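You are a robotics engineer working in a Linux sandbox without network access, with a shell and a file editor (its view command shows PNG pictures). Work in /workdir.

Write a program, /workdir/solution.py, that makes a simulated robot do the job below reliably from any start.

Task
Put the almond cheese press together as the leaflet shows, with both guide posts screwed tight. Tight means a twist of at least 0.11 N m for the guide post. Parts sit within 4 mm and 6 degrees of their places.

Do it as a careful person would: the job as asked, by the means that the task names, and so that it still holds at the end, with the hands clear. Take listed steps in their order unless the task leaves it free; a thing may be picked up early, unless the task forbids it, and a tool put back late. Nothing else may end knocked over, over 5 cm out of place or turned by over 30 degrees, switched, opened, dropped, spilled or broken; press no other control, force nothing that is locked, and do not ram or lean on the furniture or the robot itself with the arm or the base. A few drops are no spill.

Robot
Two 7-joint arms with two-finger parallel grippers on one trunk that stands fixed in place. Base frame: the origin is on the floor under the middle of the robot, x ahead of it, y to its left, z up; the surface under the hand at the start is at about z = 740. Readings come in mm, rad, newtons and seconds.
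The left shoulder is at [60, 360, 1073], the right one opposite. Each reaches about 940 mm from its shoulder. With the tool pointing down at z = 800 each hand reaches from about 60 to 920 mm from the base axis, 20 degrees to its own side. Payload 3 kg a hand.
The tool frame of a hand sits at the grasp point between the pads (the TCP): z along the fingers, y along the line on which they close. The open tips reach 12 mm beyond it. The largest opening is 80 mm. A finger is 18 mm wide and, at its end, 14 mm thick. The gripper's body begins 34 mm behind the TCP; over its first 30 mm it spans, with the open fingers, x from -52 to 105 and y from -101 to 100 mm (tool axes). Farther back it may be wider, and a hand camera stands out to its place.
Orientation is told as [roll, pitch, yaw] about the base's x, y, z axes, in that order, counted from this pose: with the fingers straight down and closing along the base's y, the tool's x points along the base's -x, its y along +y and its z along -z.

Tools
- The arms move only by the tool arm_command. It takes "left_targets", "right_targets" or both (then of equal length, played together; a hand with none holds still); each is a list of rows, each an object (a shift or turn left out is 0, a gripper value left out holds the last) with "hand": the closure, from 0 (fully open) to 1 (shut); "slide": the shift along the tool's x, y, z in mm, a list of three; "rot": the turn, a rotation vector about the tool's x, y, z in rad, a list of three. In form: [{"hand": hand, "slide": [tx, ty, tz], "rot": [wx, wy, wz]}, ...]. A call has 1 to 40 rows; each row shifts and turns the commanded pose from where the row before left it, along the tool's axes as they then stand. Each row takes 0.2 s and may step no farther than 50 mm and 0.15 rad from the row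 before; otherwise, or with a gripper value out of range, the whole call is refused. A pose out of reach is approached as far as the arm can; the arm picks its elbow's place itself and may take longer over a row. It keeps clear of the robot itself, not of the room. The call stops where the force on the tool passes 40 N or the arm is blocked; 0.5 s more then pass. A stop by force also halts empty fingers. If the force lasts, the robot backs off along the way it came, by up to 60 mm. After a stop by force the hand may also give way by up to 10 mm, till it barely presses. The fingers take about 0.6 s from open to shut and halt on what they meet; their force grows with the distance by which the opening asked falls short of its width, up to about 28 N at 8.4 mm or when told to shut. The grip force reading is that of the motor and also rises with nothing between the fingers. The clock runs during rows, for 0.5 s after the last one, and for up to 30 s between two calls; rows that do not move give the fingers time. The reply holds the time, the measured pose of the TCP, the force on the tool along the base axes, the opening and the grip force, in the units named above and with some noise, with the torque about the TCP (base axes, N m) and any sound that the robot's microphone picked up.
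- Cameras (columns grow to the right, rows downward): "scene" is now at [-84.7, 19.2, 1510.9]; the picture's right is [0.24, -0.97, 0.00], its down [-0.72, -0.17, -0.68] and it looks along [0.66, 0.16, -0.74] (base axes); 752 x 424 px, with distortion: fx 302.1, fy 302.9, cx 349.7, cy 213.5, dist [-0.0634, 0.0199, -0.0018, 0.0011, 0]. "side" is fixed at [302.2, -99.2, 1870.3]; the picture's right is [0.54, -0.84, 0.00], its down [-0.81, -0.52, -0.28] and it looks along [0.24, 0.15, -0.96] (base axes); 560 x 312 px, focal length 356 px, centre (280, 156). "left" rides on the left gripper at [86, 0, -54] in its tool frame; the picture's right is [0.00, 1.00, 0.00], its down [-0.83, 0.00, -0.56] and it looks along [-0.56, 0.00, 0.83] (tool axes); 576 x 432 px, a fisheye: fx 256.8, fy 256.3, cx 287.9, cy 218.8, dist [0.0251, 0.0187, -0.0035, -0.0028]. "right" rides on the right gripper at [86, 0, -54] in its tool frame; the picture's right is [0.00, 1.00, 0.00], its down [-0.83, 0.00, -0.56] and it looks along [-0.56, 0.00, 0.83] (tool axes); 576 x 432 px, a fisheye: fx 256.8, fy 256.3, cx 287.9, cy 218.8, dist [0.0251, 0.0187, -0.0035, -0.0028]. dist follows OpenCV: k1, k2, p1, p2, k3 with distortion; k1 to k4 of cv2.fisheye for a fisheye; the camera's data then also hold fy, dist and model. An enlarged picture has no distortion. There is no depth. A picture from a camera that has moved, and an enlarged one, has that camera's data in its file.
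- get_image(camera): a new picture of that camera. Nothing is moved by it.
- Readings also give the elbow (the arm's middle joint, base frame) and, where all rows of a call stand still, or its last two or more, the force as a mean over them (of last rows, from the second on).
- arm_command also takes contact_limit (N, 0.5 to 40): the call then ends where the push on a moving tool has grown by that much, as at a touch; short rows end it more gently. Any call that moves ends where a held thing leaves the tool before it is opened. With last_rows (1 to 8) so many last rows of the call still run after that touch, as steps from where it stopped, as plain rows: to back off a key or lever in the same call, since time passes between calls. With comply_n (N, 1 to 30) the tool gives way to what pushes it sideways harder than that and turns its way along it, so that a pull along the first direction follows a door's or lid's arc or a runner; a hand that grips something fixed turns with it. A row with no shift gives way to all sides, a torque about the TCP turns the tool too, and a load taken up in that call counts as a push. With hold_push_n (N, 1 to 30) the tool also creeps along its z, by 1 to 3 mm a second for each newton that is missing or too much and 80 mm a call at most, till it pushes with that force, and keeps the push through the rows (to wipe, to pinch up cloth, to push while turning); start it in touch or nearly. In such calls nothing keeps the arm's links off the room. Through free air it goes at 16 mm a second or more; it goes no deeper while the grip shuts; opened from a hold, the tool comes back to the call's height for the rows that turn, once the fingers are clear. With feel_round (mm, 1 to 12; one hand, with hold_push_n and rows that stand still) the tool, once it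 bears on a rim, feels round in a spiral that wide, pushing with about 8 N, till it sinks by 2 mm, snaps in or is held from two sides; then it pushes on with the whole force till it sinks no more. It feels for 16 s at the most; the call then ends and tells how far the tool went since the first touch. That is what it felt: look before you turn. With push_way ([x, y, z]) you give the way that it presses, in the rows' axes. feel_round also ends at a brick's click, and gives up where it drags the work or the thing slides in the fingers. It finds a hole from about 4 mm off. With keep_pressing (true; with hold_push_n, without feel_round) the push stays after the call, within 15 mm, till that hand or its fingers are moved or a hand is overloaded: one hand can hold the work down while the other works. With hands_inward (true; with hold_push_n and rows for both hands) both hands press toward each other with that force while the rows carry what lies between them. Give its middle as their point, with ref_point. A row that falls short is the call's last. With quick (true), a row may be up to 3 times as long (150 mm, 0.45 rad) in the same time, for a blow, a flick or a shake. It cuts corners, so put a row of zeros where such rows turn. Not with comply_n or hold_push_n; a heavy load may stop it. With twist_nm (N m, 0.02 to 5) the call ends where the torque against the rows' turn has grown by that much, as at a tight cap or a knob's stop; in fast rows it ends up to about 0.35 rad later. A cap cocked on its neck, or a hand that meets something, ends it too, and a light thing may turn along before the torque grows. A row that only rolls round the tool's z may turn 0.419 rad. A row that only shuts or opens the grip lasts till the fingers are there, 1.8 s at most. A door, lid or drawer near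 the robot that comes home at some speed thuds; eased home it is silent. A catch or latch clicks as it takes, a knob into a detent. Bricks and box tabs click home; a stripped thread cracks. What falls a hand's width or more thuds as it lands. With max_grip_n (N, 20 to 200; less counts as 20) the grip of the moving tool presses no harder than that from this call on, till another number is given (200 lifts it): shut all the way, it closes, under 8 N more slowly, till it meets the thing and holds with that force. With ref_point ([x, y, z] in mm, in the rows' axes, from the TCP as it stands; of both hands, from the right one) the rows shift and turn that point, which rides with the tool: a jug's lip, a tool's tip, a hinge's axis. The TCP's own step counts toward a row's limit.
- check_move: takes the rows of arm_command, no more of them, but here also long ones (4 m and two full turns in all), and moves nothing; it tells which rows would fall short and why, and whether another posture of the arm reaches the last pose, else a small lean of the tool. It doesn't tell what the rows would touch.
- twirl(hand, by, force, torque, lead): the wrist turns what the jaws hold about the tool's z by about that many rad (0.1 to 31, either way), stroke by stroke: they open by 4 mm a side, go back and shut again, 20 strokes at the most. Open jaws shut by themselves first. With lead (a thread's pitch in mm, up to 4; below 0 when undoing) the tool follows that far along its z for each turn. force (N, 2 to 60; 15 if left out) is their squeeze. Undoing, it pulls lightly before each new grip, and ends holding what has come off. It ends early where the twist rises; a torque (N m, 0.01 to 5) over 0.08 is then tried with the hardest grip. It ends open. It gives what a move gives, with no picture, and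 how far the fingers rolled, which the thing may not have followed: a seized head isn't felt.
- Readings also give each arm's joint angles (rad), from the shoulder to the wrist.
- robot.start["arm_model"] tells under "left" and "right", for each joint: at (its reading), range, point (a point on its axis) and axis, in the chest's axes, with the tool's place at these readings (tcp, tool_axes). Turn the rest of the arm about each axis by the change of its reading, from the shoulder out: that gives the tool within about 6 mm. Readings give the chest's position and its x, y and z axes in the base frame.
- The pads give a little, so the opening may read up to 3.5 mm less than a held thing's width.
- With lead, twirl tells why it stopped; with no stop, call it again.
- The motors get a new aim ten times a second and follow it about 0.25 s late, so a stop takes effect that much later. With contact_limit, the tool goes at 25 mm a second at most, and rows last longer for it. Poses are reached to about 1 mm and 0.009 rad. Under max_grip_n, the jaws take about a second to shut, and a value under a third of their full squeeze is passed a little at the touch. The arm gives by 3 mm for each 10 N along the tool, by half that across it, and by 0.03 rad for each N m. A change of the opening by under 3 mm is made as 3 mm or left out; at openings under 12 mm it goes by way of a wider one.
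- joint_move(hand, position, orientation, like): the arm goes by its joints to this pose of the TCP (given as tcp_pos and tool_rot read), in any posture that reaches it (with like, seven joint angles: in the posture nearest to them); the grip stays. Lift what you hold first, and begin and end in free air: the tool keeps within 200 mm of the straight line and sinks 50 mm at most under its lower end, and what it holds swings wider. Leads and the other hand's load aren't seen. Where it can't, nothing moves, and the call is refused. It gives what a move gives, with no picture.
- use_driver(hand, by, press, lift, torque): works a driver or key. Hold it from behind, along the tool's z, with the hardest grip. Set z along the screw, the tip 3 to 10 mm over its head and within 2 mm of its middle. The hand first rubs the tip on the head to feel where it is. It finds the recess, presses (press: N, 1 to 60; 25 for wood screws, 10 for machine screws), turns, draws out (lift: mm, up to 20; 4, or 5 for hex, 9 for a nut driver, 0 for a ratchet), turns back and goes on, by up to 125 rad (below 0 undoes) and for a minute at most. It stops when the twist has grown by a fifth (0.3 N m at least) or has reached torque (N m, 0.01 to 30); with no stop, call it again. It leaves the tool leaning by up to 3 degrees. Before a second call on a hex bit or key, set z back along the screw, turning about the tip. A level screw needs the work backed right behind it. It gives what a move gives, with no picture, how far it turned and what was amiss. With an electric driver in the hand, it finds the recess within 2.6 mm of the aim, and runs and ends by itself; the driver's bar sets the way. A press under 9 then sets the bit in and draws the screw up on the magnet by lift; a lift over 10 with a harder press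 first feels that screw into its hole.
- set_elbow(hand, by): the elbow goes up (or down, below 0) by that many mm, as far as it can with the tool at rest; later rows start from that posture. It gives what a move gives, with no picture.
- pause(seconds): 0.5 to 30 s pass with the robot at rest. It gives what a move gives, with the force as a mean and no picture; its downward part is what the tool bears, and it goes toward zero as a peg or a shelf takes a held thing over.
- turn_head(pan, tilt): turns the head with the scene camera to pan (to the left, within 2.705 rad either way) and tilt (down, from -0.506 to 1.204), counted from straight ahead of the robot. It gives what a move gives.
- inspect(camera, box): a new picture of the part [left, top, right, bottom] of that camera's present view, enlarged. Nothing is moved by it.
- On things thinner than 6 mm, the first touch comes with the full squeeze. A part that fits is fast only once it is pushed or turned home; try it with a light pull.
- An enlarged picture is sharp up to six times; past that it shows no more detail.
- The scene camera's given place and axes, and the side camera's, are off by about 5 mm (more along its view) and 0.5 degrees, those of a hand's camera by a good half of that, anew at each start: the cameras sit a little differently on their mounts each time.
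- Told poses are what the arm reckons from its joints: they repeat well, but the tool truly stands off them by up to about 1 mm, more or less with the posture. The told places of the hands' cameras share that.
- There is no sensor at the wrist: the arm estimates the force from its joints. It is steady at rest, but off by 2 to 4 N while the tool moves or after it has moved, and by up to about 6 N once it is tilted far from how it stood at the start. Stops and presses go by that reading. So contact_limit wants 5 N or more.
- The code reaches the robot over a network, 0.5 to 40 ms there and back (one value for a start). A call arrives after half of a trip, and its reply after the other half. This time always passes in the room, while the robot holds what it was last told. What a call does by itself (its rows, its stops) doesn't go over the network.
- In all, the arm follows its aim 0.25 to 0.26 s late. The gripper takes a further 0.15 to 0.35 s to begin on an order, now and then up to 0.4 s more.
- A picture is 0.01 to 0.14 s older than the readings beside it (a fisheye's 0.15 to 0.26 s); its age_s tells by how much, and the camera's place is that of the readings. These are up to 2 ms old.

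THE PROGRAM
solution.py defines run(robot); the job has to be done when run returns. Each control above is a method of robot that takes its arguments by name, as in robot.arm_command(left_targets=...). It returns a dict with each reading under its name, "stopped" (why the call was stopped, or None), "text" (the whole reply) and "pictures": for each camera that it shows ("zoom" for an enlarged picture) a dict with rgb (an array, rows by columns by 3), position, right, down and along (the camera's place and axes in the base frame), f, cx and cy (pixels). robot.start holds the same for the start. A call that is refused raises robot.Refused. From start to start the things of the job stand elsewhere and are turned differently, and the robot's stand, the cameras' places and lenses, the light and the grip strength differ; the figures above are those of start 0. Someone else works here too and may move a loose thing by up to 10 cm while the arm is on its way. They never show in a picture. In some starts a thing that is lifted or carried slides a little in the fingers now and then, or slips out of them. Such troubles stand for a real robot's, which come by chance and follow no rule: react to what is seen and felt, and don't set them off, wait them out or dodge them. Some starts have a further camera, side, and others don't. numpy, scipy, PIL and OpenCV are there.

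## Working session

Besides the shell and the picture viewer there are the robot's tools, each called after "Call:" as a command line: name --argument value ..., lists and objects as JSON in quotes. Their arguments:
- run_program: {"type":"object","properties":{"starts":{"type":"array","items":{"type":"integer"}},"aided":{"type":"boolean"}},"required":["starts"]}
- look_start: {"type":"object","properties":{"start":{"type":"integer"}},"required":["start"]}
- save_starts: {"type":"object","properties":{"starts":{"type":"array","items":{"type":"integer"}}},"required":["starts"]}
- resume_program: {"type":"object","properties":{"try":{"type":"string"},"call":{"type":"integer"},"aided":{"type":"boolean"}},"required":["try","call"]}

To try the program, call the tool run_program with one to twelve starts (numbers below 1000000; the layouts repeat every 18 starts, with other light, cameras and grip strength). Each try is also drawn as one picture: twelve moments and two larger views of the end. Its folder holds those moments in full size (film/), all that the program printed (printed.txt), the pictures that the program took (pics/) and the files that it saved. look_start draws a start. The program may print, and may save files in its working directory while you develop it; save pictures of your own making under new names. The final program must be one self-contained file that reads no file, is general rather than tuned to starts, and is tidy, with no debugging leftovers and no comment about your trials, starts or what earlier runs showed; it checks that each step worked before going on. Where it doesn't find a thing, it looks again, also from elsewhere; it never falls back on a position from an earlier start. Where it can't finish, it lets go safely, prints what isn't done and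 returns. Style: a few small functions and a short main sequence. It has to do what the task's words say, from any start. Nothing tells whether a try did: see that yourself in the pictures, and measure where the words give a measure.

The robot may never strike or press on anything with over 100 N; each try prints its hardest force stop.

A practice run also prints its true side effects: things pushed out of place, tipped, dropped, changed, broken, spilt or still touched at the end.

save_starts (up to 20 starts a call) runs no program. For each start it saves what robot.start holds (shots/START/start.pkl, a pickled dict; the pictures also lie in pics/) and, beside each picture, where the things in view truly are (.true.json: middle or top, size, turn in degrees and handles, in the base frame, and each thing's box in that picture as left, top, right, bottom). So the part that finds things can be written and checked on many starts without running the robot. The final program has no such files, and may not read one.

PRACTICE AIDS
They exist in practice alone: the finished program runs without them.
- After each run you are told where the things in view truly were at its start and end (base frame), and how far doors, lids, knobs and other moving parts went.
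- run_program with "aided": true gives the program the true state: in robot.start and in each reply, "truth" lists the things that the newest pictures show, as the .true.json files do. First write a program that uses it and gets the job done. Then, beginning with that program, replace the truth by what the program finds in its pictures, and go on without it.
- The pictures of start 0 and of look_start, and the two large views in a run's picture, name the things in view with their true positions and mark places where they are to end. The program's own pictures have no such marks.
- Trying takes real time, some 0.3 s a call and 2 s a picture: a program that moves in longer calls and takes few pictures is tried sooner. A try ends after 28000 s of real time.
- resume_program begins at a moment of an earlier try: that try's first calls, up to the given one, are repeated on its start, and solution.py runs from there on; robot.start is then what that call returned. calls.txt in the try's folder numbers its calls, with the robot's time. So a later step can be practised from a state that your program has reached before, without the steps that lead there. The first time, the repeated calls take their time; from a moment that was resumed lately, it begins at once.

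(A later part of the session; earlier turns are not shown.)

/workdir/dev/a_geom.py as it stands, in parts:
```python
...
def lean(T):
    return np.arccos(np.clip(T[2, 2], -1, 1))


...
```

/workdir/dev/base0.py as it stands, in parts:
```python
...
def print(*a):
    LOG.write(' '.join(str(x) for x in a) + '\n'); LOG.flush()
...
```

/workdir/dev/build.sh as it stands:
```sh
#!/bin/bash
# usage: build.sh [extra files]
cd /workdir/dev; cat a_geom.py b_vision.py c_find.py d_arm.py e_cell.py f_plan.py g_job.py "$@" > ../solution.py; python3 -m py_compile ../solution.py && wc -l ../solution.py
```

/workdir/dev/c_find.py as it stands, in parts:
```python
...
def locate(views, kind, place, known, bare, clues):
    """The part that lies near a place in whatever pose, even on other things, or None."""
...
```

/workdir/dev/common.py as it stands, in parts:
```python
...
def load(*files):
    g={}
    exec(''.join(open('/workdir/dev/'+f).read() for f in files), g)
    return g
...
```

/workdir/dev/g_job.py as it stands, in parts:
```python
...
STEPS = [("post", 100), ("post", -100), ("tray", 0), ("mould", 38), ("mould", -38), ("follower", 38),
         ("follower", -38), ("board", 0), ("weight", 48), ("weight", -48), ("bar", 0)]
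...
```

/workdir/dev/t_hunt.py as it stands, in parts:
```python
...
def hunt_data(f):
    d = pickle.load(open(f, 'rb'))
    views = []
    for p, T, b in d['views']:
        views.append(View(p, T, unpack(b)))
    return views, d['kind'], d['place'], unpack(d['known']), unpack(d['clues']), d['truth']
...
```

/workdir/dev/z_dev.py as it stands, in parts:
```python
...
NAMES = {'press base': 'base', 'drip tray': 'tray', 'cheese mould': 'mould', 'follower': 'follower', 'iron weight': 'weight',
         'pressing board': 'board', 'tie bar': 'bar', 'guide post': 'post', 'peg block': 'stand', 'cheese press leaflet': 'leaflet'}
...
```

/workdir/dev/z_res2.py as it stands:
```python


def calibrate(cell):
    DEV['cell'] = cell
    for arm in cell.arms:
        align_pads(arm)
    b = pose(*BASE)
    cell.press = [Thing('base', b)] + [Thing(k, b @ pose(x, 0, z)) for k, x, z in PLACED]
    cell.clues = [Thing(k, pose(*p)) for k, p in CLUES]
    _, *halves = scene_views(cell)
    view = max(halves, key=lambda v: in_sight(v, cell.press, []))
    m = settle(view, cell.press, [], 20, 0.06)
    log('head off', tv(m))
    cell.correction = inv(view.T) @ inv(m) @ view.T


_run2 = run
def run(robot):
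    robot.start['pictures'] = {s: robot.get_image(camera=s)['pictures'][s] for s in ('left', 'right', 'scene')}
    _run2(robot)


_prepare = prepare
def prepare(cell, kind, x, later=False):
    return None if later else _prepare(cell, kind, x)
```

```bash
cd /workdir/dev; grep -n "survey" -A16 ../runs/038_start230/log.txt | grep -v "^[0-9]*- *#\|fit[0-9]" | head -40 | cut -c1-200; grep -n "z_cfg\|BASE = \|PLACED = \|CLUES = \|STEPS\[" -r ../runs/038_start230/*.py ../runs/037_start230/*.py 2>/dev/null; ls ../runs/038_start230 | head -20
```

```text
12:> survey 
16-  > find_press  <<run_path>.View object at 0x7ffa53fe0cb0> <<run_path>.View object at 0x7ffa53fd7ed0>
20-  > hunt  weight
--
61:  > survey 
66-    > find_press  <<run_path>.View object at 0x7ffa53ff9fd0> <<run_path>.View object at 0x7ffa53ffa8d0>
70-    > hunt  weight
--
155:  > survey 
160-    > find_press  <<run_path>.View object at 0x7ffa53ff99d0> <<run_path>.View object at 0x7ffa53ffa250>
164-    > hunt  weight
--
234:> survey 
242-  > find_press  <<run_path>.View object at 0x7ffa53ffa2d0> <<run_path>.View object at 0x7ffa53ffb5d0>
246-  > hunt  weight
--
283:  > survey 
289-    > find_press  <<run_path>.View object at 0x7ffa53ffb5d0> <<run_path>.View object at 0x7ffa53ffadd0>
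293-    > hunt  weight
--
349:> survey 
357-  > find_press  <<run_path>.View object at 0x7ffa53ff99d0> <<run_path>.View object at 0x7ffa53ffa9d0>
361-  > hunt  weight
--
441:  > survey 
447-    > find_press  <<run_path>.View object at 0x7ffa53ffb1d0> <<run_path>.View object at 0x7ffa53ffab50>
451-    > hunt  weight
--
532:  > survey 
538-    > find_press  <<run_path>.View object at 0x7ffa53ffaad0> <<run_path>.View object at 0x7ffa53ffb4d0>
542-    > hunt  weight
--
622:  > survey 
628-    > find_press  <<run_path>.View object at 0x7ffa53ffae50> <<run_path>.View object at 0x7ffa53ffa550>
632-    > hunt  weight
--
706:> survey 
710-  > find_press  <<run_path>.View object at 0x7ffa53ffa950> <<run_path>.View object at 0x7ffa53ffafd0>
714-  > hunt  weight
--
../runs/038_start230/solution.py:1691:BASE = (700, 167, 740, np.radians(-94))
../runs/038_start230/solution.py:1692:PLACED = [('post', 100, 26), ('post', -100, 26), ('tray', 0, 26), ('mould', 38, 30), ('mould', -38, 30), ('follower', 38, 34), ('follower', -38, 34), ('board', 0, 109), ('weight', 48, 125)]
../runs/038_start230/solution.py:1693:CLUES = [('weight', (560, 20, 740))]
../runs/038_start230/solution.py:1694:STEPS[:] = STEPS[9:10]
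../runs/037_start230/solution.py:1690:BASE = (700, 167, 740, np.radians(-94))
../runs/037_start230/solution.py:1691:PLACED = [('post', 100, 26), ('post', -100, 26), ('tray', 0, 26), ('mould', 38, 30), ('mould', -38, 30), ('follower', 38, 34), ('follower', -38, 34), ('board', 0, 109), ('weight', 48, 125)]
../runs/037_start230/solution.py:1692:CLUES = [('weight', (560, 20, 740))]
../runs/037_start230/solution.py:1693:STEPS[:] = STEPS[9:]
calls.txt
film
film.png
fit001.jpg
fit002.jpg
fit003.jpg
fit004.jpg
fit005.jpg
fit006.jpg
fit008.jpg
fit009.jpg
fit010.jpg
fit012.jpg
fit013.jpg
fit014.jpg
fit015.jpg
fit016.jpg
fit017.jpg
fit018.jpg
fit019.jpg
```

```bash
cd /workdir/dev; cat > z_cfg.py <<'EOF'

BASE = (700, 167, 740, np.radians(-94))
PLACED = [('post', 100, 26), ('post', -100, 26), ('tray', 0, 26), ('mould', 38, 30), ('mould', -38, 30), ('follower', 38, 34), ('follower', -38, 34), ('board', 0, 109), ('weight', 48, 125)]
CLUES = [('weight', (560, 20, 740))]
STEPS[:] = STEPS[9:]
def tippings(cell, part):
    return []
EOF
./build.sh z_dev.py z_res2.py z_cfg.py
```

```text
1714 ../solution.py
```

Call:
resume_program --try "036_start230" --call 535 --aided true

```text
start 230: the program ran to its end; ended at 1188 s after 136 calls; force stops 0; side effects: none; picture: runs/042_start230/film.png
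truly, at the start (base frame, mm): press base middle [703.0, 168.0, 759.0], turned -91.0 degrees; drip tray middle [570.0, 399.0, 752.0], turned 101.0 degrees; cheese mould middle [532.0, 11.0, 767.0], turned -30.0 degrees; follower middle [432.0, -2.0, 777.0], turned 106.0 degrees; iron weight middle [785.0, -162.0, 755.0], turned 98.0 degrees; cheese mould middle [662.0, -95.0, 767.0], turned -62.0 degrees; follower middle [600.0, -237.0, 777.0], turned 14.0 degrees; iron weight middle [911.0, -208.0, 755.0], turned -125.0 degrees; pressing board middle [826.0, 91.0, 761.0], turned -95.0 degrees; tie bar middle [499.0, 201.0, 748.0], turned -31.0 degrees; guide post middle [798.0, 442.0, 838.0], turned -65.0 degrees; guide post middle [826.0, 384.0, 838.0], turned -65.0 degrees; carrying knob middle [683.0, 580.0, 792.0], turned -90.0 degrees; peg block middle [812.0, 413.0, 754.0], turned -65.0 degrees; teal stick lid middle [600.0, 680.0, 804.0], turned 0.0 degrees; yellow stick lid middle [643.0, 680.0, 804.0], turned 0.0 degrees
truly, at the end (base frame, mm): press base middle [700.0, 167.0, 759.0], turned -94.0 degrees; drip tray middle [700.0, 167.0, 778.0], turned 86.0 degrees; cheese mould middle [698.0, 129.0, 797.0], turned -34.0 degrees; follower middle [703.0, 204.0, 811.0], turned 132.0 degrees; iron weight middle [698.0, 119.0, 880.0], turned 139.0 degrees; cheese mould middle [703.0, 204.0, 797.0], turned -52.0 degrees; follower middle [698.0, 129.0, 811.0], turned 25.0 degrees; iron weight middle [705.0, 215.0, 880.0], turned -176.0 degrees; pressing board middle [701.0, 167.0, 870.0], turned -94.0 degrees; tie bar middle [700.0, 168.0, 924.0], turned -94.0 degrees; guide post middle [693.0, 68.0, 851.0], turned -91.0 degrees; guide post middle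 [707.0, 267.0, 851.0], turned -60.0 degrees; teal stick lid middle [600.0, 680.0, 804.0], turned 0.0 degrees; yellow stick lid middle [643.0, 680.0, 804.0], turned 0.0 degrees
The press is together.
real 225 s cpu 62 s
```

```bash
cd /workdir/runs/042_start230; grep -n "LOCATE\|TROUBLE\|> hunt\|> set_aside\|> take\|> screw\|> fit\|> push\|> set_down" log.txt | cut -c1-300; cd /workdir/dev; : > z_cfg.py; ./build.sh; awk 'length>120' ../solution.py; python3 -m pyflakes ../solution.py 2>&1 | head; grep -n -i "debug\|trial\|start [0-9]\|truth\|open(" ../solution.py; cp ../solution.py final_043.py; md5sum ../solution.py
```

```text
20:  > hunt  weight
34:    LOCATE hunt007 weight [560.  20.] 27s ('weight(537.5 45.5 767.0 | 2.991 1.566 -0.000)', 'mid', array([522.22,  47.79, 767.08]), 'tilt 90', array([0.51, 0.5 , 0.49, 0.58, 0.43, 0.39])) [([698.0, 119.0, 880.0], 0, [865.0, 896.0]), ([522.0, 47.0, 767.0], 90, [729.0, 805.0])]
49:> fit  weight -48
50:  > set_aside  weight(537.5 45.5 767.0 | 2.991 1.566 -0.000) (703.4 215.8 865.0 | -1.643 0.000 0.000)
51:    > push  weight(537.5 45.5 767.0 | 2.991 1.566 -0.000) 
52:    > take  weight(537.5 45.5 767.0 | 2.991 1.566 -0.000) Plan(17.29 right g(7.8 0.0 25.2 | 0.000 0.900 0.000) w54 from (537.5 45.5 767.0 | 1.401 -1.309 -1.551) to (500.0 50.0 740.0 | 1.571 0.000 0.000))
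73:    > set_down  right (500.0 50.0 740.0 | 1.571 0.000 0.000)
106:  > take  weight(500.5 49.5 740.0 | 1.571 0.000 0.000) Plan(2.12 left g(0.0 0.0 19.0 | 0.000 0.000 0.000) w54 from (500.5 49.5 740.0 | -1.309 0.000 0.000) to (704.8 215.9 865.0 | -1.650 0.000 0.000))
147:> fit  bar 0
155:  > take  bar(498.7 202.7 740.0 | 2.602 0.000 0.000) Plan(1.57 left g(0.0 0.0 16.0 | 0.000 0.000 0.000) w30 from (498.7 202.7 740.0 | -0.540 0.000 0.000) to (700.5 168.4 917.0 | -1.635 0.000 0.000))
1497 ../solution.py
python3.13: No module named pyflakes
6bfe616f2786175a672e0d8494e971ff  ../solution.py
```

```bash
cd /workdir/dev; cat t_loc6.py; grep -n "def locate" -A22 final_039.py; grep -n "def evidence" -A10 final_039.py; ls ../runs/*/hunt*.pkl | wc -l; nproc
```

```text
from t_hunt import *
B = {**pickle.load(open('/tmp/best0.pkl', 'rb')), **pickle.load(open('/tmp/best1.pkl', 'rb'))}
F = {**pickle.load(open('/tmp/false0.pkl', 'rb')), **pickle.load(open('/tmp/false1.pkl', 'rb'))}
last = []
_judge = judge
def judge(*a):
    last.append(_judge(*a)); return last[-1]
import t_hunt; t_hunt.judge = judge
jobs, n102 = [], 0
for f in sorted(B):
    if '014_start102' in f or '014_start110' in f or '014_start104' in f:
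        n102 += 1
        if n102 % 6: continue
    jobs.append((f, None))
jobs += [(f, k) for f, k in sorted(F) if '040_' not in f]
for f, kind in jobs[int(sys.argv[1])::2]:
    views, k0, place, known, clues, truth = hunt_data(f)
    bare = pickle.load(open(f, 'rb')).get('bare', np.array([[x, y, 740.] for x in (300, 1000) for y in (-440, 640)]))
    if kind: known = known + [righted(Thing(k0, B[f]))]; clues = []
    t0 = time.process_time(); a = locate(views, kind or k0, place, known, bare, clues); t = time.process_time() - t0
    if a:
        q = min([q for q in truth if NAMES.get(q['name']) == a.kind] or [dict(centre=[0, 0, 0], tilt=-1)], key=lambda q: norm(a.middle - q['centre']))
        r = 'err %.0f tilt %.0f true %d' % (norm(a.middle - q['centre']), np.degrees(lean(a.T)), q['tilt'])
    else: r = 'None'
    print('ABSENT' if kind else 'REAL', '%.2f' % last[-1][0], f[14:-4], kind or k0, len(views), 'views %.0fs' % t, r, flush=True)
585:def locate(views, kind, place, known, bare, clues):
586-    """The part that lies near a place in whatever pose, even on other things, or None."""
587-    known = [t for t in known if t.distance(np.r_[place, TABLE][None]) < 350]
588-    things = sketches(views, kind, place, known, bare) + clues
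589-    for step, keep in ((5, 7), (3, 2), (1.5, 1)):
590-        things = sorted((polish(views, t, known, step) for t in things), key=lambda t: -evidence(views, t, known))
591-        things = things[:keep] + [upended(t) for t in things[:keep]]
592-    if np.mean([likeness(view, things[:1], known) for view in views]) < 0.35:
593-        return None
594-    best, reverse = things
595-    return righted(reverse if kind == "mould" and wrong_way_up(views, best, known) else best)
596-
597-
598-def chart(views, known):
599-    """The cells of bare table, and points that fill whatever else stands on it."""
600-    cells = AREA[(AREA[:, :2] % 10 == 0).all(1)] + [0, 0, TABLE]
601-    columns = cells[:, None] + np.arange(0, 131, 10)[:, None] * [0, 0, 1]
602-    bare, odd = np.zeros(len(cells), bool), np.zeros(columns.shape[:2], bool)
603-    for view in views:
604-        colour, uv = tint(view), view.pixels(columns)
605-        green = cv2.medianBlur(np.uint8((np.abs(colour[..., 1]) < 0.11) & (colour[..., 0] < 0.6)), 5)
606-        explained = cv2.dilate(silhouettes(view, known), np.ones((11, 11)))
607-        bare |= sample(np.float32(green), uv)[:, 0] > 0.5
547:def evidence(views, thing, others):
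548-    """How much speaks for a pose: how well its edges show, how many they are, and that it rests on something."""
549-    gap = thing.bottom() - TABLE
550-    rests = -10 < gap and min([gap] + [other.distance(thing.surface()).min() for other in others]) < 12
551-    shown = sum(likeness(view, [thing], others) * len(view.edges([thing], others)[0]) ** 0.5 for view in views)
552-    return shown if rests else shown / 2
553-
554-
555-def upended(thing):
556-    height = thing.solids[0].high if thing.kind == "board" else max(s.high for s in thing.solids)
557-    return thing.at(thing.T @ pose(z=height, roll=np.pi))
142
2
```

```bash
cd /workdir/dev; head -30 t_hunt.py; cat > t_loc7.py <<'EOF'
from t_hunt import *
import glob
last = []
_judge = judge
def judge(*a):
    last.append(_judge(*a)); return last[-1]
import t_hunt; t_hunt.judge = judge
fs = sorted(glob.glob('../runs/042_*/hunt*.pkl') + glob.glob('../runs/038_*/hunt*.pkl') + glob.glob('../runs/037_*/hunt*.pkl') + glob.glob('../runs/041_*/hunt*.pkl'))
for f in fs[int(sys.argv[1])::2]:
    views, kind, place, known, clues, truth = hunt_data(f)
    bare = pickle.load(open(f, 'rb'))['bare']
    t0 = time.process_time(); a = locate(views, kind, place, known, bare, clues); t = time.process_time() - t0
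    if a:
        q = min([q for q in truth if NAMES.get(q['name']) == a.kind] or [dict(centre=[0, 0, 0], tilt=-1)], key=lambda q: norm(a.middle - q['centre']))
        r = 'err %.0f tilt %.0f true %d' % (norm(a.middle - q['centre']), np.degrees(lean(a.T)), q['tilt'])
    else: r = 'None'
    print('%.2f' % last[-1][0], f[8:-4], kind, len(views), 'views %.0fs' % t, r, flush=True)
EOF
export OMP_NUM_THREADS=1 OPENBLAS_NUM_THREADS=1; (timeout 560 python3 t_loc7.py 0 > /tmp/l70.txt 2>&1 & timeout 560 python3 t_loc7.py 1 > /tmp/l71.txt 2>&1; wait); cat /tmp/l70.txt /tmp/l71.txt | sort -k2
```

```text
import sys, pickle
from common import *
exec(''.join(open('/workdir/dev/' + f).read() for f in 'a_geom.py b_vision.py c_find.py d_arm.py e_cell.py f_plan.py g_job.py'.split()))
def unpack(ts): return [Thing(k, T, [Prism(*s) for s in ss]) for k, T, ss in ts]
def hunt_data(f):
    d = pickle.load(open(f, 'rb'))
    views = []
    for p, T, b in d['views']:
        views.append(View(p, T, unpack(b)))
    return views, d['kind'], d['place'], unpack(d['known']), unpack(d['clues']), d['truth']
BARE = np.array([[x, y, 740.] for x in (280, 1000) for y in (-460, 640)])
def crop(views, part, name, draw=True, size=300):
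    ims = []
    for v in views:
        uv = v.pixels(part.surface()); c = (uv.min(0) + uv.max(0)) / 2; r = (uv.max(0) - uv.min(0)).max() * 0.7
        M = np.array([[size / 2 / r, 0, size / 2 - c[0] * size / 2 / r], [0, size / 2 / r, size / 2 - c[1] * size / 2 / r]])
        im = cv2.warpAffine(v.pic['rgb'], M, (size, size), flags=cv2.INTER_CUBIC)
        if draw:
            for u in v.edges([part])[1]: cv2.circle(im, tuple(int(x) for x in M @ [*u, 1]), 1, (255, 0, 255), -1)
        ims.append(im)
    cv2.imwrite(name, np.hstack(ims)[..., ::-1])
    return np.hstack(ims)
if __name__ == '__main__':
    views, kind, place, known, clues, truth = hunt_data(sys.argv[1])
    part = locate(views, kind, place, known, BARE, clues)
    print(part.T, [q for q in truth if kind in q['name']])
    cv2.imwrite('/tmp/h.png', np.vstack([crop(views, part, '/tmp/h.png', False), crop(views, part, '/tmp/h.png')])[..., ::-1])
    import resource; print('peak MB', resource.getrusage(resource.RUSAGE_SELF).ru_maxrss / 1024)
0.62 037_start230/hunt007 weight 6 views 27s err 1 tilt 89 true 90
0.72 037_start230/hunt011 weight 6 views 26s err 1 tilt 0 true 0
0.61 038_start230/hunt007 weight 6 views 28s err 1 tilt 90 true 90
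0.72 038_start230/hunt011 weight 6 views 26s err 2 tilt 0 true 0
0.76 038_start230/hunt023 weight 6 views 28s err 1 tilt 0 true 0
0.71 038_start230/hunt034 weight 6 views 25s err 1 tilt 90 true 90
0.74 038_start230/hunt038 weight 6 views 26s err 1 tilt 0 true 0
0.73 038_start230/hunt046 weight 6 views 26s err 1 tilt 0 true 0
0.74 038_start230/hunt058 weight 6 views 23s err 1 tilt 0 true 0
0.71 038_start230/hunt070 weight 6 views 25s err 1 tilt 0 true 180
0.78 038_start230/hunt082 weight 6 views 26s err 1 tilt 0 true 180
0.66 038_start230/hunt093 weight 6 views 21s err 2 tilt 89 true 90
0.75 038_start230/hunt097 weight 6 views 22s err 3 tilt 0 true 0
0.74 038_start230/hunt109 weight 6 views 24s err 1 tilt 0 true 0
0.13 041_start241/hunt007 post 6 views 17s None
0.14 041_start241/hunt008 post 6 views 23s None
0.23 041_start241/hunt009 post 6 views 17s None
0.11 041_start241/hunt010 post 6 views 20s None
0.77 041_start241/hunt011 post 6 views 16s err 1 tilt 90 true 90
0.75 041_start241/hunt037 post 6 views 34s err 1 tilt 101 true 101
0.63 042_start230/hunt007 weight 6 views 27s err 1 tilt 90 true 90
```

Call:
run_program --starts '[248,249,250,251,252,253,254,255,256,257,258,259]'

```text
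start 248: the program ran to its end; ended at 1021 s after 575 calls; force stops 0; side effects: none; picture: runs/043_start248/film.png
truly, at the start (base frame, mm): press base middle [703.0, 168.0, 759.0], turned -91.0 degrees; drip tray middle [570.0, 399.0, 752.0], turned 101.0 degrees; cheese mould middle [532.0, 11.0, 767.0], turned -30.0 degrees; follower middle [432.0, -2.0, 777.0], turned 106.0 degrees; iron weight middle [785.0, -162.0, 755.0], turned 98.0 degrees; cheese mould middle [662.0, -95.0, 767.0], turned -62.0 degrees; follower middle [600.0, -238.0, 777.0], turned 14.0 degrees; iron weight middle [911.0, -209.0, 755.0], turned -125.0 degrees; pressing board middle [826.0, 90.0, 761.0], turned -95.0 degrees; tie bar middle [499.0, 201.0, 748.0], turned -31.0 degrees; guide post middle [799.0, 442.0, 838.0], turned -65.0 degrees; guide post middle [826.0, 384.0, 838.0], turned -65.0 degrees
truly, at the end (base frame, mm): press base middle [701.0, 166.0, 759.0], turned -91.0 degrees; drip tray middle [701.0, 165.0, 778.0], turned 89.0 degrees; cheese mould middle [700.0, 127.0, 797.0], turned -32.0 degrees; follower middle [701.0, 202.0, 811.0], turned 133.0 degrees; iron weight middle [701.0, 118.0, 880.0], turned 126.0 degrees; cheese mould middle [702.0, 202.0, 797.0], turned 29.0 degrees; follower middle [699.0, 126.0, 811.0], turned 27.0 degrees; iron weight middle [703.0, 213.0, 880.0], turned 117.0 degrees; pressing board middle [702.0, 165.0, 870.0], turned -91.0 degrees; tie bar middle [701.0, 166.0, 924.0], turned -91.0 degrees; guide post middle [698.0, 66.0, 851.0], turned -104.0 degrees; guide post middle [704.0, 266.0, 851.0], turned -60.0 degrees; teal stick lid middle [601.0, 680.0, 804.0], turned 0.0 degrees; yellow stick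 lid middle [643.0, 680.0, 804.0], turned 0.0 degrees
Setback: the fingers did not close on the mould.
The press is together.

start 249: the program ran to its end; ended at 969 s after 521 calls; force stops 0; side effects: none; picture: runs/043_start249/film.png
truly, at the start (base frame, mm): press base middle [699.0, 162.0, 759.0], turned -94.0 degrees; drip tray middle [562.0, 421.0, 752.0], turned 38.0 degrees; cheese mould middle [708.0, -77.0, 767.0], turned -151.0 degrees; follower middle [546.0, -117.0, 777.0], turned 74.0 degrees; iron weight middle [824.0, -214.0, 755.0], turned 42.0 degrees; cheese mould middle [579.0, -13.0, 767.0], turned -9.0 degrees; follower middle [650.0, -258.0, 777.0], turned -67.0 degrees; iron weight middle [816.0, -77.0, 755.0], turned -43.0 degrees; pressing board middle [810.0, 119.0, 761.0], turned -91.0 degrees; tie bar middle [487.0, 153.0, 748.0], turned -107.0 degrees; guide post middle [783.0, 421.0, 838.0], turned -97.0 degrees; guide post middle [776.0, 358.0, 838.0], turned -97.0 degrees
truly, at the end (base frame, mm): press base middle [694.0, 161.0, 759.0], turned -98.0 degrees; drip tray middle [695.0, 160.0, 778.0], turned -98.0 degrees; cheese mould middle [700.0, 197.0, 797.0], turned -38.0 degrees; follower middle [700.0, 197.0, 811.0], turned 96.0 degrees; iron weight middle [701.0, 207.0, 880.0], turned 50.0 degrees; cheese mould middle [690.0, 122.0, 797.0], turned 28.0 degrees; follower middle [690.0, 123.0, 811.0], turned 15.0 degrees; iron weight middle [688.0, 113.0, 880.0], turned -6.0 degrees; pressing board middle [695.0, 160.0, 870.0], turned -98.0 degrees; tie bar middle [694.0, 161.0, 924.0], turned -98.0 degrees; guide post middle [681.0, 61.0, 851.0], turned -124.0 degrees; guide post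 middle [707.0, 260.0, 851.0], turned -80.0 degrees; teal stick lid middle [600.0, 680.0, 804.0], turned 0.0 degrees; yellow stick lid middle [643.0, 680.0, 804.0], turned 0.0 degrees
The press is together.

start 250: the program ran to its end; ended at 1036 s after 541 calls; force stops 0; side effects: none; picture: runs/043_start250/film.png
truly, at the start (base frame, mm): press base middle [658.0, 206.0, 759.0], turned -94.0 degrees; drip tray middle [407.0, 390.0, 752.0], turned -98.0 degrees; cheese mould middle [645.0, 11.0, 767.0], turned -53.0 degrees; follower middle [394.0, 76.0, 777.0], turned 148.0 degrees; iron weight middle [582.0, -226.0, 755.0], turned -26.0 degrees; cheese mould middle [869.0, -180.0, 767.0], turned 90.0 degrees; follower middle [827.0, -55.0, 777.0], turned 171.0 degrees; iron weight middle [694.0, -86.0, 755.0], turned -60.0 degrees; pressing board middle [789.0, 224.0, 761.0], turned -91.0 degrees; tie bar middle [421.0, 182.0, 748.0], turned 8.0 degrees; guide post middle [667.0, 501.0, 838.0], turned -115.0 degrees; guide post middle [640.0, 443.0, 838.0], turned -115.0 degrees; peg block middle [654.0, 472.0, 754.0], turned -115.0 degrees; carrying knob middle [633.0, 630.0, 792.0], turned -90.0 degrees; teal stick lid middle [550.0, 730.0, 804.0], turned 0.0 degrees; yellow stick lid middle [593.0, 730.0, 804.0], turned 0.0 degrees
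truly, at the end (base frame, mm): press base middle [653.0, 206.0, 759.0], turned -96.0 degrees; drip tray middle [653.0, 206.0, 778.0], turned 83.0 degrees; cheese mould middle [649.0, 169.0, 797.0], turned 104.0 degrees; follower middle [659.0, 244.0, 811.0], turned 170.0 degrees; iron weight middle [660.0, 253.0, 880.0], turned -63.0 degrees; cheese mould middle [658.0, 243.0, 797.0], turned 172.0 degrees; follower middle [650.0, 169.0, 811.0], turned 105.0 degrees; iron weight middle [649.0, 159.0, 880.0], turned -52.0 degrees; pressing board middle [654.0, 206.0, 870.0], turned -97.0 degrees; tie bar middle [654.0, 206.0, 924.0], turned -96.0 degrees; guide post middle [642.0, 107.0, 851.0], turned -154.0 degrees; guide post middle [665.0, 306.0, 851.0], turned -80.0 degrees; teal stick lid middle [550.0, 730.0, 804.0], turned 0.0 degrees; yellow stick lid middle [593.0, 730.0, 804.0], turned 0.0 degrees; pink stick lid middle [636.0, 730.0, 804.0], turned 0.0 degrees; carrying knob middle [633.0, 630.0, 792.0], turned -90.0 degrees
The press is together.

start 251: the program ran to its end; ended at 930 s after 519 calls; force stops 0; side effects: none; picture: runs/043_start251/film.png
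truly, at the start (base frame, mm): press base middle [657.0, 163.0, 759.0], turned -92.0 degrees; drip tray middle [459.0, 384.0, 752.0], turned -122.0 degrees; cheese mould middle [702.0, -113.0, 767.0], turned -178.0 degrees; follower middle [665.0, -31.0, 777.0], turned 145.0 degrees; iron weight middle [640.0, -218.0, 755.0], turned 101.0 degrees; cheese mould middle [510.0, -27.0, 767.0], turned -25.0 degrees; follower middle [524.0, -154.0, 777.0], turned 4.0 degrees; iron weight middle [821.0, -127.0, 755.0], turned -38.0 degrees; pressing board middle [773.0, 150.0, 761.0], turned -90.0 degrees; tie bar middle [422.0, 162.0, 748.0], turned 32.0 degrees; guide post middle [638.0, 457.0, 838.0], turned -82.0 degrees; guide post middle [647.0, 394.0, 838.0], turned -82.0 degrees; peg block middle [643.0, 425.0, 754.0], turned -82.0 degrees; carrying knob middle [633.0, 580.0, 792.0], turned -90.0 degrees; cheese press leaflet middle [923.0, 182.0, 873.0], turned -87.0 degrees
truly, at the end (base frame, mm): press base middle [655.0, 163.0, 759.0], turned -93.0 degrees; drip tray middle [655.0, 163.0, 778.0], turned -94.0 degrees; cheese mould middle [657.0, 200.0, 797.0], turned -106.0 degrees; follower middle [657.0, 201.0, 811.0], turned 53.0 degrees; iron weight middle [657.0, 210.0, 880.0], turned -143.0 degrees; cheese mould middle [652.0, 126.0, 797.0], turned 16.0 degrees; follower middle [652.0, 126.0, 811.0], turned -14.0 degrees; iron weight middle [653.0, 114.0, 880.0], turned 18.0 degrees; pressing board middle [655.0, 162.0, 870.0], turned -93.0 degrees; tie bar middle [655.0, 163.0, 924.0], turned 87.0 degrees; guide post middle [649.0, 63.0, 851.0], turned -120.0 degrees; guide post middle [660.0, 262.0, 851.0], turned -78.0 degrees; teal stick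 lid middle [550.0, 680.0, 804.0], turned 0.0 degrees; yellow stick lid middle [593.0, 680.0, 804.0], turned 0.0 degrees; pink stick lid middle [636.0, 680.0, 804.0], turned 0.0 degrees; carrying knob middle [633.0, 580.0, 792.0], turned -90.0 degrees
The press is together.

start 252: the program ran to its end; ended at 947 s after 508 calls; force stops 0; side effects: none; picture: runs/043_start252/film.png
truly, at the start (base frame, mm): press base middle [638.0, 63.0, 759.0], turned -77.0 degrees; drip tray middle [464.0, 455.0, 752.0], turned -114.0 degrees; cheese mould middle [604.0, -254.0, 767.0], turned -11.0 degrees; follower middle [527.0, -139.0, 777.0], turned 106.0 degrees; iron weight middle [752.0, -122.0, 755.0], turned -111.0 degrees; cheese mould middle [738.0, -231.0, 767.0], turned 41.0 degrees; follower middle [457.0, -13.0, 777.0], turned -167.0 degrees; iron weight middle [863.0, -240.0, 755.0], turned 145.0 degrees; pressing board middle [771.0, 67.0, 761.0], turned -88.0 degrees; tie bar middle [454.0, 147.0, 748.0], turned -109.0 degrees; guide post middle [626.0, 397.0, 838.0], turned -89.0 degrees; guide post middle [626.0, 333.0, 838.0], turned -89.0 degrees; peg block middle [626.0, 365.0, 754.0], turned -89.0 degrees; carrying knob middle [633.0, 530.0, 792.0], turned -90.0 degrees; teal stick lid middle [550.0, 630.0, 804.0], turned 0.0 degrees; yellow stick lid middle [593.0, 630.0, 804.0], turned 0.0 degrees
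truly, at the end (base frame, mm): press base middle [637.0, 63.0, 759.0], turned -77.0 degrees; drip tray middle [638.0, 62.0, 778.0], turned 103.0 degrees; cheese mould middle [630.0, 99.0, 797.0], turned -13.0 degrees; follower middle [647.0, 25.0, 811.0], turned 104.0 degrees; iron weight middle [648.0, 16.0, 880.0], turned 53.0 degrees; cheese mould middle [647.0, 25.0, 797.0], turned 39.0 degrees; follower middle [631.0, 100.0, 811.0], turned -125.0 degrees; iron weight middle [628.0, 110.0, 880.0], turned -172.0 degrees; pressing board middle [638.0, 63.0, 870.0], turned -77.0 degrees; tie bar middle [637.0, 62.0, 924.0], turned -77.0 degrees; guide post middle [659.0, -35.0, 851.0], turned -119.0 degrees; guide post middle [615.0, 160.0, 851.0], turned -88.0 degrees; teal stick lid middle [550.0, 630.0, 804.0], turned 0.0 degrees; yellow stick lid middle [593.0, 630.0, 804.0], turned 0.0 degrees; pink stick lid middle [636.0, 630.0, 804.0], turned 0.0 degrees
The press is together.

start 253: the program ran to its end; ended at 992 s after 533 calls; force stops 0; side effects: none; picture: runs/043_start253/film.png
truly, at the start (base frame, mm): press base middle [654.0, 126.0, 759.0], turned -85.0 degrees; drip tray middle [449.0, 379.0, 752.0], turned 0.0 degrees; cheese mould middle [438.0, -95.0, 767.0], turned 32.0 degrees; follower middle [926.0, -193.0, 777.0], turned -93.0 degrees; iron weight middle [490.0, 7.0, 755.0], turned 155.0 degrees; cheese mould middle [606.0, -78.0, 767.0], turned -162.0 degrees; follower middle [701.0, -225.0, 777.0], turned 148.0 degrees; iron weight middle [719.0, -67.0, 755.0], turned 102.0 degrees; pressing board middle [774.0, 147.0, 761.0], turned -90.0 degrees; tie bar middle [479.0, 175.0, 748.0], turned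 -59.0 degrees; guide post middle [685.0, 429.0, 838.0], turned -80.0 degrees; guide post middle [696.0, 366.0, 838.0], turned -80.0 degrees; peg block middle [690.0, 397.0, 754.0], turned -80.0 degrees; carrying knob middle [633.0, 580.0, 792.0], turned -90.0 degrees
truly, at the end (base frame, mm): press base middle [653.0, 125.0, 759.0], turned -87.0 degrees; drip tray middle [653.0, 125.0, 778.0], turned -87.0 degrees; cheese mould middle [650.0, 162.0, 797.0], turned 65.0 degrees; follower middle [655.0, 88.0, 811.0], turned -15.0 degrees; iron weight middle [650.0, 173.0, 880.0], turned 160.0 degrees; cheese mould middle [655.0, 88.0, 797.0], turned -173.0 degrees; follower middle [650.0, 161.0, 811.0], turned 137.0 degrees; iron weight middle [657.0, 78.0, 880.0], turned 119.0 degrees; pressing board middle [654.0, 126.0, 870.0], turned -86.0 degrees; tie bar middle [653.0, 125.0, 924.0], turned -87.0 degrees; guide post middle [659.0, 25.0, 851.0], turned -113.0 degrees; guide post middle [648.0, 225.0, 851.0], turned -83.0 degrees; teal stick lid middle [550.0, 680.0, 804.0], turned 0.0 degrees; yellow stick lid middle [593.0, 680.0, 804.0], turned 0.0 degrees; pink stick lid middle [636.0, 680.0, 804.0], turned 0.0 degrees; carrying knob middle [633.0, 580.0, 792.0], turned -90.0 degrees
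The press is together.

start 254: the program ran to its end; ended at 997 s after 553 calls; force stops 0; side effects: none; picture: runs/043_start254/film.png
truly, at the start (base frame, mm): press base middle [696.0, 92.0, 759.0], turned -87.0 degrees; drip tray middle [613.0, 336.0, 752.0], turned 91.0 degrees; cheese mould middle [545.0, 104.0, 767.0], turned -144.0 degrees; follower middle [552.0, -264.0, 777.0], turned 117.0 degrees; iron weight middle [830.0, -104.0, 755.0], turned -99.0 degrees; cheese mould middle [722.0, -126.0, 767.0], turned -141.0 degrees; follower middle [606.0, -141.0, 777.0], turned -95.0 degrees; iron weight middle [763.0, -220.0, 755.0], turned -128.0 degrees; pressing board middle [831.0, 122.0, 761.0], turned -92.0 degrees; tie bar middle [475.0, -74.0, 748.0], turned 112.0 degrees; guide post middle [755.0, 355.0, 838.0], turned -58.0 degrees; guide post middle [789.0, 301.0, 838.0], turned -58.0 degrees; peg block middle [772.0, 328.0, 754.0], turned -58.0 degrees; carrying knob middle [683.0, 530.0, 792.0], turned -90.0 degrees
truly, at the end (base frame, mm): press base middle [694.0, 93.0, 759.0], turned -88.0 degrees; drip tray middle [695.0, 93.0, 778.0], turned 92.0 degrees; cheese mould middle [697.0, 55.0, 797.0], turned -172.0 degrees; follower middle [696.0, 55.0, 811.0], turned 119.0 degrees; iron weight middle [696.0, 47.0, 880.0], turned 173.0 degrees; cheese mould middle [693.0, 130.0, 797.0], turned -155.0 degrees; follower middle [694.0, 130.0, 811.0], turned -66.0 degrees; iron weight middle [693.0, 143.0, 880.0], turned -142.0 degrees; pressing board middle [695.0, 94.0, 870.0], turned 92.0 degrees; tie bar middle [694.0, 93.0, 924.0], turned 92.0 degrees; guide post middle [697.0, -7.0, 851.0], turned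 -84.0 degrees; guide post middle [690.0, 193.0, 851.0], turned -71.0 degrees; teal stick lid middle [600.0, 630.0, 804.0], turned 0.0 degrees; yellow stick lid middle [643.0, 630.0, 804.0], turned 0.0 degrees
Setback: the board did not come up.
The press is together.

start 255: the program ran to its end; ended at 925 s after 533 calls; force stops 0; side effects: none; picture: runs/043_start255/film.png
truly, at the start (base frame, mm): press base middle [663.0, 56.0, 759.0], turned -87.0 degrees; drip tray middle [569.0, 300.0, 752.0], turned -10.0 degrees; cheese mould middle [437.0, -119.0, 767.0], turned -42.0 degrees; follower middle [460.0, 73.0, 777.0], turned -166.0 degrees; iron weight middle [554.0, -298.0, 755.0], turned -86.0 degrees; cheese mould middle [592.0, -163.0, 767.0], turned 83.0 degrees; follower middle [885.0, -249.0, 777.0], turned 155.0 degrees; iron weight middle [738.0, -182.0, 755.0], turned -160.0 degrees; pressing board middle [774.0, 55.0, 761.0], turned -87.0 degrees; tie bar middle [544.0, 18.0, 748.0], turned 90.0 degrees; guide post middle [750.0, 328.0, 838.0], turned -81.0 degrees; guide post middle [761.0, 265.0, 838.0], turned -81.0 degrees; carrying knob middle [633.0, 480.0, 792.0], turned -90.0 degrees; peg block middle [755.0, 297.0, 754.0], turned -81.0 degrees
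truly, at the end (base frame, mm): press base middle [661.0, 57.0, 759.0], turned -88.0 degrees; drip tray middle [661.0, 58.0, 778.0], turned -87.0 degrees; cheese mould middle [659.0, 96.0, 797.0], turned -9.0 degrees; follower middle [658.0, 96.0, 811.0], turned -148.0 degrees; iron weight middle [663.0, 9.0, 880.0], turned -40.0 degrees; cheese mould middle [663.0, 20.0, 797.0], turned 55.0 degrees; follower middle [664.0, 20.0, 811.0], turned 97.0 degrees; iron weight middle [659.0, 105.0, 880.0], turned 82.0 degrees; pressing board middle [661.0, 57.0, 870.0], turned 93.0 degrees; tie bar middle [661.0, 57.0, 924.0], turned 92.0 degrees; guide post middle [665.0, -43.0, 851.0], turned -102.0 degrees; guide post middle [657.0, 157.0, 851.0], turned -89.0 degrees; teal stick lid middle [551.0, 580.0, 804.0], turned 0.0 degrees; yellow stick lid middle [593.0, 580.0, 804.0], turned 0.0 degrees; pink stick lid middle [636.0, 580.0, 804.0], turned 0.0 degrees
The press is together.

start 256: the program ran to its end; ended at 1080 s after 567 calls; force stops 0; side effects: none; picture: runs/043_start256/film.png
truly, at the start (base frame, mm): press base middle [665.0, 174.0, 759.0], turned -95.0 degrees; drip tray middle [474.0, 454.0, 752.0], turned -64.0 degrees; cheese mould middle [619.0, -160.0, 767.0], turned -107.0 degrees; follower middle [766.0, -208.0, 777.0], turned 34.0 degrees; iron weight middle [438.0, 6.0, 755.0], turned -90.0 degrees; cheese mould middle [617.0, -9.0, 767.0], turned 100.0 degrees; follower middle [520.0, -24.0, 777.0], turned -43.0 degrees; iron weight middle [764.0, -60.0, 755.0], turned 62.0 degrees; pressing board middle [773.0, 150.0, 761.0], turned -90.0 degrees; tie bar middle [446.0, 147.0, 748.0], turned -17.0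 degrees; guide post middle [696.0, 452.0, 838.0], turned -91.0 degrees; guide post middle [695.0, 388.0, 838.0], turned -91.0 degrees; peg block middle [696.0, 420.0, 754.0], turned -91.0 degrees; carrying knob middle [633.0, 580.0, 792.0], turned -90.0 degrees; yellow stick lid middle [593.0, 680.0, 804.0], turned 0.0 degrees; teal stick lid middle [550.0, 680.0, 804.0], turned 0.0 degrees
truly, at the end (base frame, mm): press base middle [654.0, 174.0, 759.0], turned -101.0 degrees; drip tray middle [655.0, 174.0, 778.0], turned -101.0 degrees; cheese mould middle [661.0, 213.0, 797.0], turned -72.0 degrees; follower middle [648.0, 138.0, 811.0], turned 82.0 degrees; iron weight middle [664.0, 220.0, 880.0], turned -101.0 degrees; cheese mould middle [648.0, 137.0, 797.0], turned 179.0 degrees; follower middle [661.0, 213.0, 811.0], turned -16.0 degrees; iron weight middle [646.0, 127.0, 880.0], turned 95.0 degrees; pressing board middle [654.0, 174.0, 870.0], turned 79.0 degrees; tie bar middle [655.0, 174.0, 924.0], turned -101.0 degrees; guide post middle [635.0, 76.0, 851.0], turned -130.0 degrees; guide post middle [673.0, 272.0, 851.0], turned -84.0 degrees; teal stick lid middle [550.0, 680.0, 804.0], turned 0.0 degrees; yellow stick lid middle [593.0, 680.0, 804.0], turned 0.0 degrees; pink stick lid middle [636.0, 680.0, 804.0], turned 0.0 degrees; carrying knob middle [633.0, 580.0, 792.0], turned -90.0 degrees
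Setback: the left hand was stopped: stopped in row 3 (left hand): the held thing left the tool; the commanded pose is now the measured one.
Setback: the tray is not where it was.
The press is together.

start 257: the program ran to its end; ended at 1026 s after 562 calls; force stops 0; side effects: none; picture: runs/043_start257/film.png
truly, at the start (base frame, mm): press base middle [649.0, 36.0, 759.0], turned -88.0 degrees; drip tray middle [563.0, 334.0, 752.0], turned 104.0 degrees; cheese mould middle [419.0, -1.0, 767.0], turned -36.0 degrees; follower middle [425.0, -86.0, 777.0], turned -2.0 degrees; iron weight middle [618.0, -144.0, 755.0], turned 50.0 degrees; cheese mould middle [495.0, -197.0, 767.0], turned -31.0 degrees; follower middle [647.0, -358.0, 777.0], turned -137.0 degrees; iron weight middle [773.0, -248.0, 755.0], turned -49.0 degrees; pressing board middle [766.0, -15.0, 761.0], turned -89.0 degrees; tie bar middle [527.0, 47.0, 748.0], turned -93.0 degrees; guide post middle [765.0, 324.0, 838.0], turned -103.0 degrees; guide post middle [750.0, 261.0, 838.0], turned -103.0 degrees; peg block middle [758.0, 292.0, 754.0], turned -103.0 degrees; carrying knob middle [633.0, 480.0, 792.0], turned -90.0 degrees; cheese press leaflet middle [921.0, 67.0, 873.0], turned -91.0 degrees
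truly, at the end (base frame, mm): press base middle [648.0, 37.0, 759.0], turned -89.0 degrees; drip tray middle [647.0, 37.0, 778.0], turned 91.0 degrees; cheese mould middle [648.0, -1.0, 797.0], turned -80.0 degrees; follower middle [646.0, 74.0, 811.0], turned 30.0 degrees; iron weight middle [646.0, 84.0, 880.0], turned 36.0 degrees; cheese mould middle [647.0, 74.0, 797.0], turned 1.0 degrees; follower middle [649.0, -2.0, 811.0], turned -121.0 degrees; iron weight middle [649.0, -11.0, 880.0], turned -18.0 degrees; pressing board middle [648.0, 36.0, 870.0], turned 91.0 degrees; tie bar middle [648.0, 37.0, 924.0], turned -89.0 degrees; guide post middle [650.0, -63.0, 851.0], turned -131.0 degrees; guide post middle [646.0, 137.0, 851.0], turned -100.0 degrees; teal stick lid middle [550.0, 580.0, 804.0], turned 0.0 degrees; yellow stick lid middle [593.0, 580.0, 804.0], turned 0.0 degrees; pink stick lid middle [636.0, 580.0, 804.0], turned 0.0 degrees
Setback: the board is not where it was.
The press is together.

start 258: the program ran to its end; ended at 1041 s after 591 calls; force stops 0; side effects: none; picture: runs/043_start258/film.png
truly, at the start (base frame, mm): press base middle [716.0, 55.0, 759.0], turned -89.0 degrees; drip tray middle [480.0, 116.0, 752.0], turned 91.0 degrees; cheese mould middle [679.0, -167.0, 767.0], turned -158.0 degrees; follower middle [899.0, -308.0, 777.0], turned 0.0 degrees; iron weight middle [801.0, -187.0, 755.0], turned -118.0 degrees; cheese mould middle [475.0, -114.0, 767.0], turned -1.0 degrees; follower middle [674.0, -348.0, 777.0], turned 6.0 degrees; iron weight middle [778.0, -314.0, 755.0], turned 120.0 degrees; pressing board middle [823.0, 50.0, 761.0], turned -90.0 degrees; tie bar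 middle [576.0, 73.0, 748.0], turned -97.0 degrees; guide post middle [743.0, 311.0, 838.0], turned -71.0 degrees; guide post middle [763.0, 251.0, 838.0], turned -71.0 degrees; peg block middle [753.0, 281.0, 754.0], turned -71.0 degrees; carrying knob middle [683.0, 480.0, 792.0], turned -90.0 degrees
truly, at the end (base frame, mm): press base middle [715.0, 55.0, 759.0], turned -89.0 degrees; drip tray middle [715.0, 55.0, 778.0], turned 91.0 degrees; cheese mould middle [715.0, 93.0, 797.0], turned -172.0 degrees; follower middle [715.0, 94.0, 811.0], turned 31.0 degrees; iron weight middle [716.0, 8.0, 880.0], turned -87.0 degrees; cheese mould middle [716.0, 18.0, 797.0], turned -16.0 degrees; follower middle [716.0, 18.0, 811.0], turned 22.0 degrees; iron weight middle [715.0, 104.0, 880.0], turned 120.0 degrees; pressing board middle [715.0, 55.0, 870.0], turned -89.0 degrees; tie bar middle [715.0, 56.0, 924.0], turned -89.0 degrees; guide post middle [716.0, -45.0, 851.0], turned -101.0 degrees; guide post middle [713.0, 155.0, 851.0], turned -71.0 degrees; teal stick lid middle [600.0, 580.0, 804.0], turned 0.0 degrees; yellow stick lid middle [643.0, 580.0, 804.0], turned 0.0 degrees
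Setback: the post is not seen in its place.
Setback: the bar is not where it was.
The press is together.

start 259: the program ran to its end; ended at 1095 s after 599 calls; force stops 0; side effects: none; picture: runs/043_start259/film.png
truly, at the start (base frame, mm): press base middle [766.0, 173.0, 759.0], turned -90.0 degrees; drip tray middle [567.0, 250.0, 752.0], turned -9.0 degrees; cheese mould middle [767.0, -30.0, 767.0], turned -98.0 degrees; follower middle [910.0, -116.0, 777.0], turned -2.0 degrees; iron weight middle [806.0, -198.0, 755.0], turned -34.0 degrees; cheese mould middle [693.0, -121.0, 767.0], turned -21.0 degrees; follower middle [498.0, -196.0, 777.0], turned 104.0 degrees; iron weight middle [707.0, -233.0, 755.0], turned -1.0 degrees; pressing board middle [875.0, 187.0, 761.0], turned -91.0 degrees; tie bar middle [572.0, 42.0, 748.0], turned 70.0 degrees; guide post middle [785.0, 429.0, 838.0], turned -101.0 degrees; guide post middle [772.0, 366.0, 838.0], turned -101.0 degrees; peg block middle [779.0, 397.0, 754.0], turned -101.0 degrees; carrying knob middle [733.0, 580.0, 792.0], turned -90.0 degrees; teal stick lid middle [651.0, 680.0, 804.0], turned 0.0 degrees; yellow stick lid middle [693.0, 680.0, 804.0], turned 0.0 degrees
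truly, at the end (base frame, mm): press base middle [767.0, 171.0, 759.0], turned -92.0 degrees; drip tray middle [767.0, 171.0, 778.0], turned -92.0 degrees; cheese mould middle [765.0, 132.0, 797.0], turned -101.0 degrees; follower middle [768.0, 208.0, 811.0], turned 85.0 degrees; iron weight middle [765.0, 123.0, 880.0], turned 159.0 degrees; cheese mould middle [768.0, 208.0, 797.0], turned 66.0 degrees; follower middle [765.0, 132.0, 811.0], turned -109.0 degrees; iron weight middle [769.0, 218.0, 880.0], turned 26.0 degrees; pressing board middle [767.0, 170.0, 870.0], turned 88.0 degrees; tie bar middle [766.0, 171.0, 924.0], turned 88.0 degrees; guide post middle [763.0, 71.0, 851.0], turned -120.0 degrees; guide post middle [771.0, 271.0, 851.0], turned -76.0 degrees; teal stick lid middle [651.0, 680.0, 804.0], turned 0.0 degrees
The press is together.
```

```bash
cd /workdir/dev; cat chk.py; cat > /tmp/r043.txt <<'EOF'
248: 701 166 759 -91;701 165 778 89;700 127 797;701 202 811;701 118 880;702 202 797;699 126 811;703 213 880;702 165 870 -91;701 166 924 -91;698 66 851;704 266 851
249: 694 161 759 -98;695 160 778 -98;700 197 797;700 197 811;701 207 880;690 122 797;690 123 811;688 113 880;695 160 870 -98;694 161 924 -98;681 61 851;707 260 851
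250: 653 206 759 -96;653 206 778 83;649 169 797;659 244 811;660 253 880;658 243 797;650 169 811;649 159 880;654 206 870 -97;654 206 924 -96;642 107 851;665 306 851
251: 655 163 759 -93;655 163 778 -94;657 200 797;657 201 811;657 210 880;652 126 797;652 126 811;653 114 880;655 162 870 -93;655 163 924 87;649 63 851;660 262 851
252: 637 63 759 -77;638 62 778 103;630 99 797;647 25 811;648 16 880;647 25 797;631 100 811;628 110 880;638 63 870 -77;637 62 924 -77;659 -35 851;615 160 851
253: 653 125 759 -87;653 125 778 -87;650 162 797;655 88 811;650 173 880;655 88 797;650 161 811;657 78 880;654 126 870 -86;653 125 924 -87;659 25 851;648 225 851
254: 694 93 759 -88;695 93 778 92;697 55 797;696 55 811;696 47 880;693 130 797;694 130 811;693 143 880;695 94 870 92;694 93 924 92;697 -7 851;690 193 851
255: 661 57 759 -88;661 58 778 -87;659 96 797;658 96 811;663 9 880;663 20 797;664 20 811;659 105 880;661 57 870 93;661 57 924 92;665 -43 851;657 157 851
256: 654 174 759 -101;655 174 778 -101;661 213 797;648 138 811;664 220 880;648 137 797;661 213 811;646 127 880;654 174 870 79;655 174 924 -101;635 76 851;673 272 851
257: 648 37 759 -89;647 37 778 91;648 -1 797;646 74 811;646 84 880;647 74 797;649 -2 811;649 -11 880;648 36 870 91;648 37 924 -89;650 -63 851;646 137 851
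258: 715 55 759 -89;715 55 778 91;715 93 797;715 94 811;716 8 880;716 18 797;716 18 811;715 104 880;715 55 870 -89;715 56 924 -89;716 -45 851;713 155 851
259: 767 171 759 -92;767 171 778 -92;765 132 797;768 208 811;765 123 880;768 208 797;765 132 811;769 218 880;767 170 870 88;766 171 924 88;763 71 851;771 271 851
EOF
python3 chk.py /tmp/r043.txt; md5sum ../solution.py final_043.py ../runs/043_start259/solution.py; cat ../runs/043_start25[468]/printed.txt
```

```text
import sys, re, numpy as np
# usage: chk.py file ; file holds lines "start N: base x y z yaw | tray ... " pasted from the end reports
Z = dict(tray=778, mould=797, follower=811, weight=880, board=870, bar=924, post=851)
X = dict(tray=0, mould=38, follower=38, weight=48, board=0, bar=0, post=100)
ORDER = 'base tray mould follower weight mould follower weight board bar post post'.split()
for line in open(sys.argv[1]):
    n, rest = line.split(':')
    v = [np.array(p.split(), float) for p in rest.split(';')]
    p1, p2 = v[-2][:2], v[-1][:2]
    b = v[0]; u = np.array([np.cos(np.radians(b[3])), np.sin(np.radians(b[3]))])
    worst, turn = 0, 0
    for k, q in zip(ORDER[1:], v[1:]):
        d = q[:2] - b[:2]; a, c = d @ u, d @ [-u[1], u[0]]
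        worst = max(worst, np.linalg.norm([abs(a) - X[k], c, q[2] - Z[k]]))
        if k in ('tray', 'board', 'bar'): turn = max(turn, abs((q[3] - b[3] + 90) % 180 - 90))
    print(n, 'worst %.1f mm, %.0f deg' % (worst, turn))
248 worst 2.4 mm, 0 deg
249 worst 1.9 mm, 0 deg
250 worst 2.1 mm, 1 deg
251 worst 1.4 mm, 1 deg
252 worst 2.5 mm, 0 deg
253 worst 2.2 mm, 1 deg
254 worst 2.1 mm, 0 deg
255 worst 2.0 mm, 1 deg
256 worst 1.8 mm, 0 deg
257 worst 1.7 mm, 0 deg
258 worst 1.3 mm, 0 deg
259 worst 1.2 mm, 0 deg
6bfe616f2786175a672e0d8494e971ff  ../solution.py
6bfe616f2786175a672e0d8494e971ff  final_043.py
6bfe616f2786175a672e0d8494e971ff  ../runs/043_start259/solution.py
Setback: the board did not come up.
The press is together.
Setback: the left hand was stopped: stopped in row 3 (left hand): the held thing left the tool; the commanded pose is now the measured one.
Setback: the tray is not where it was.
The press is together.
Setback: the post is not seen in its place.
Setback: the bar is not where it was.
The press is together.
```

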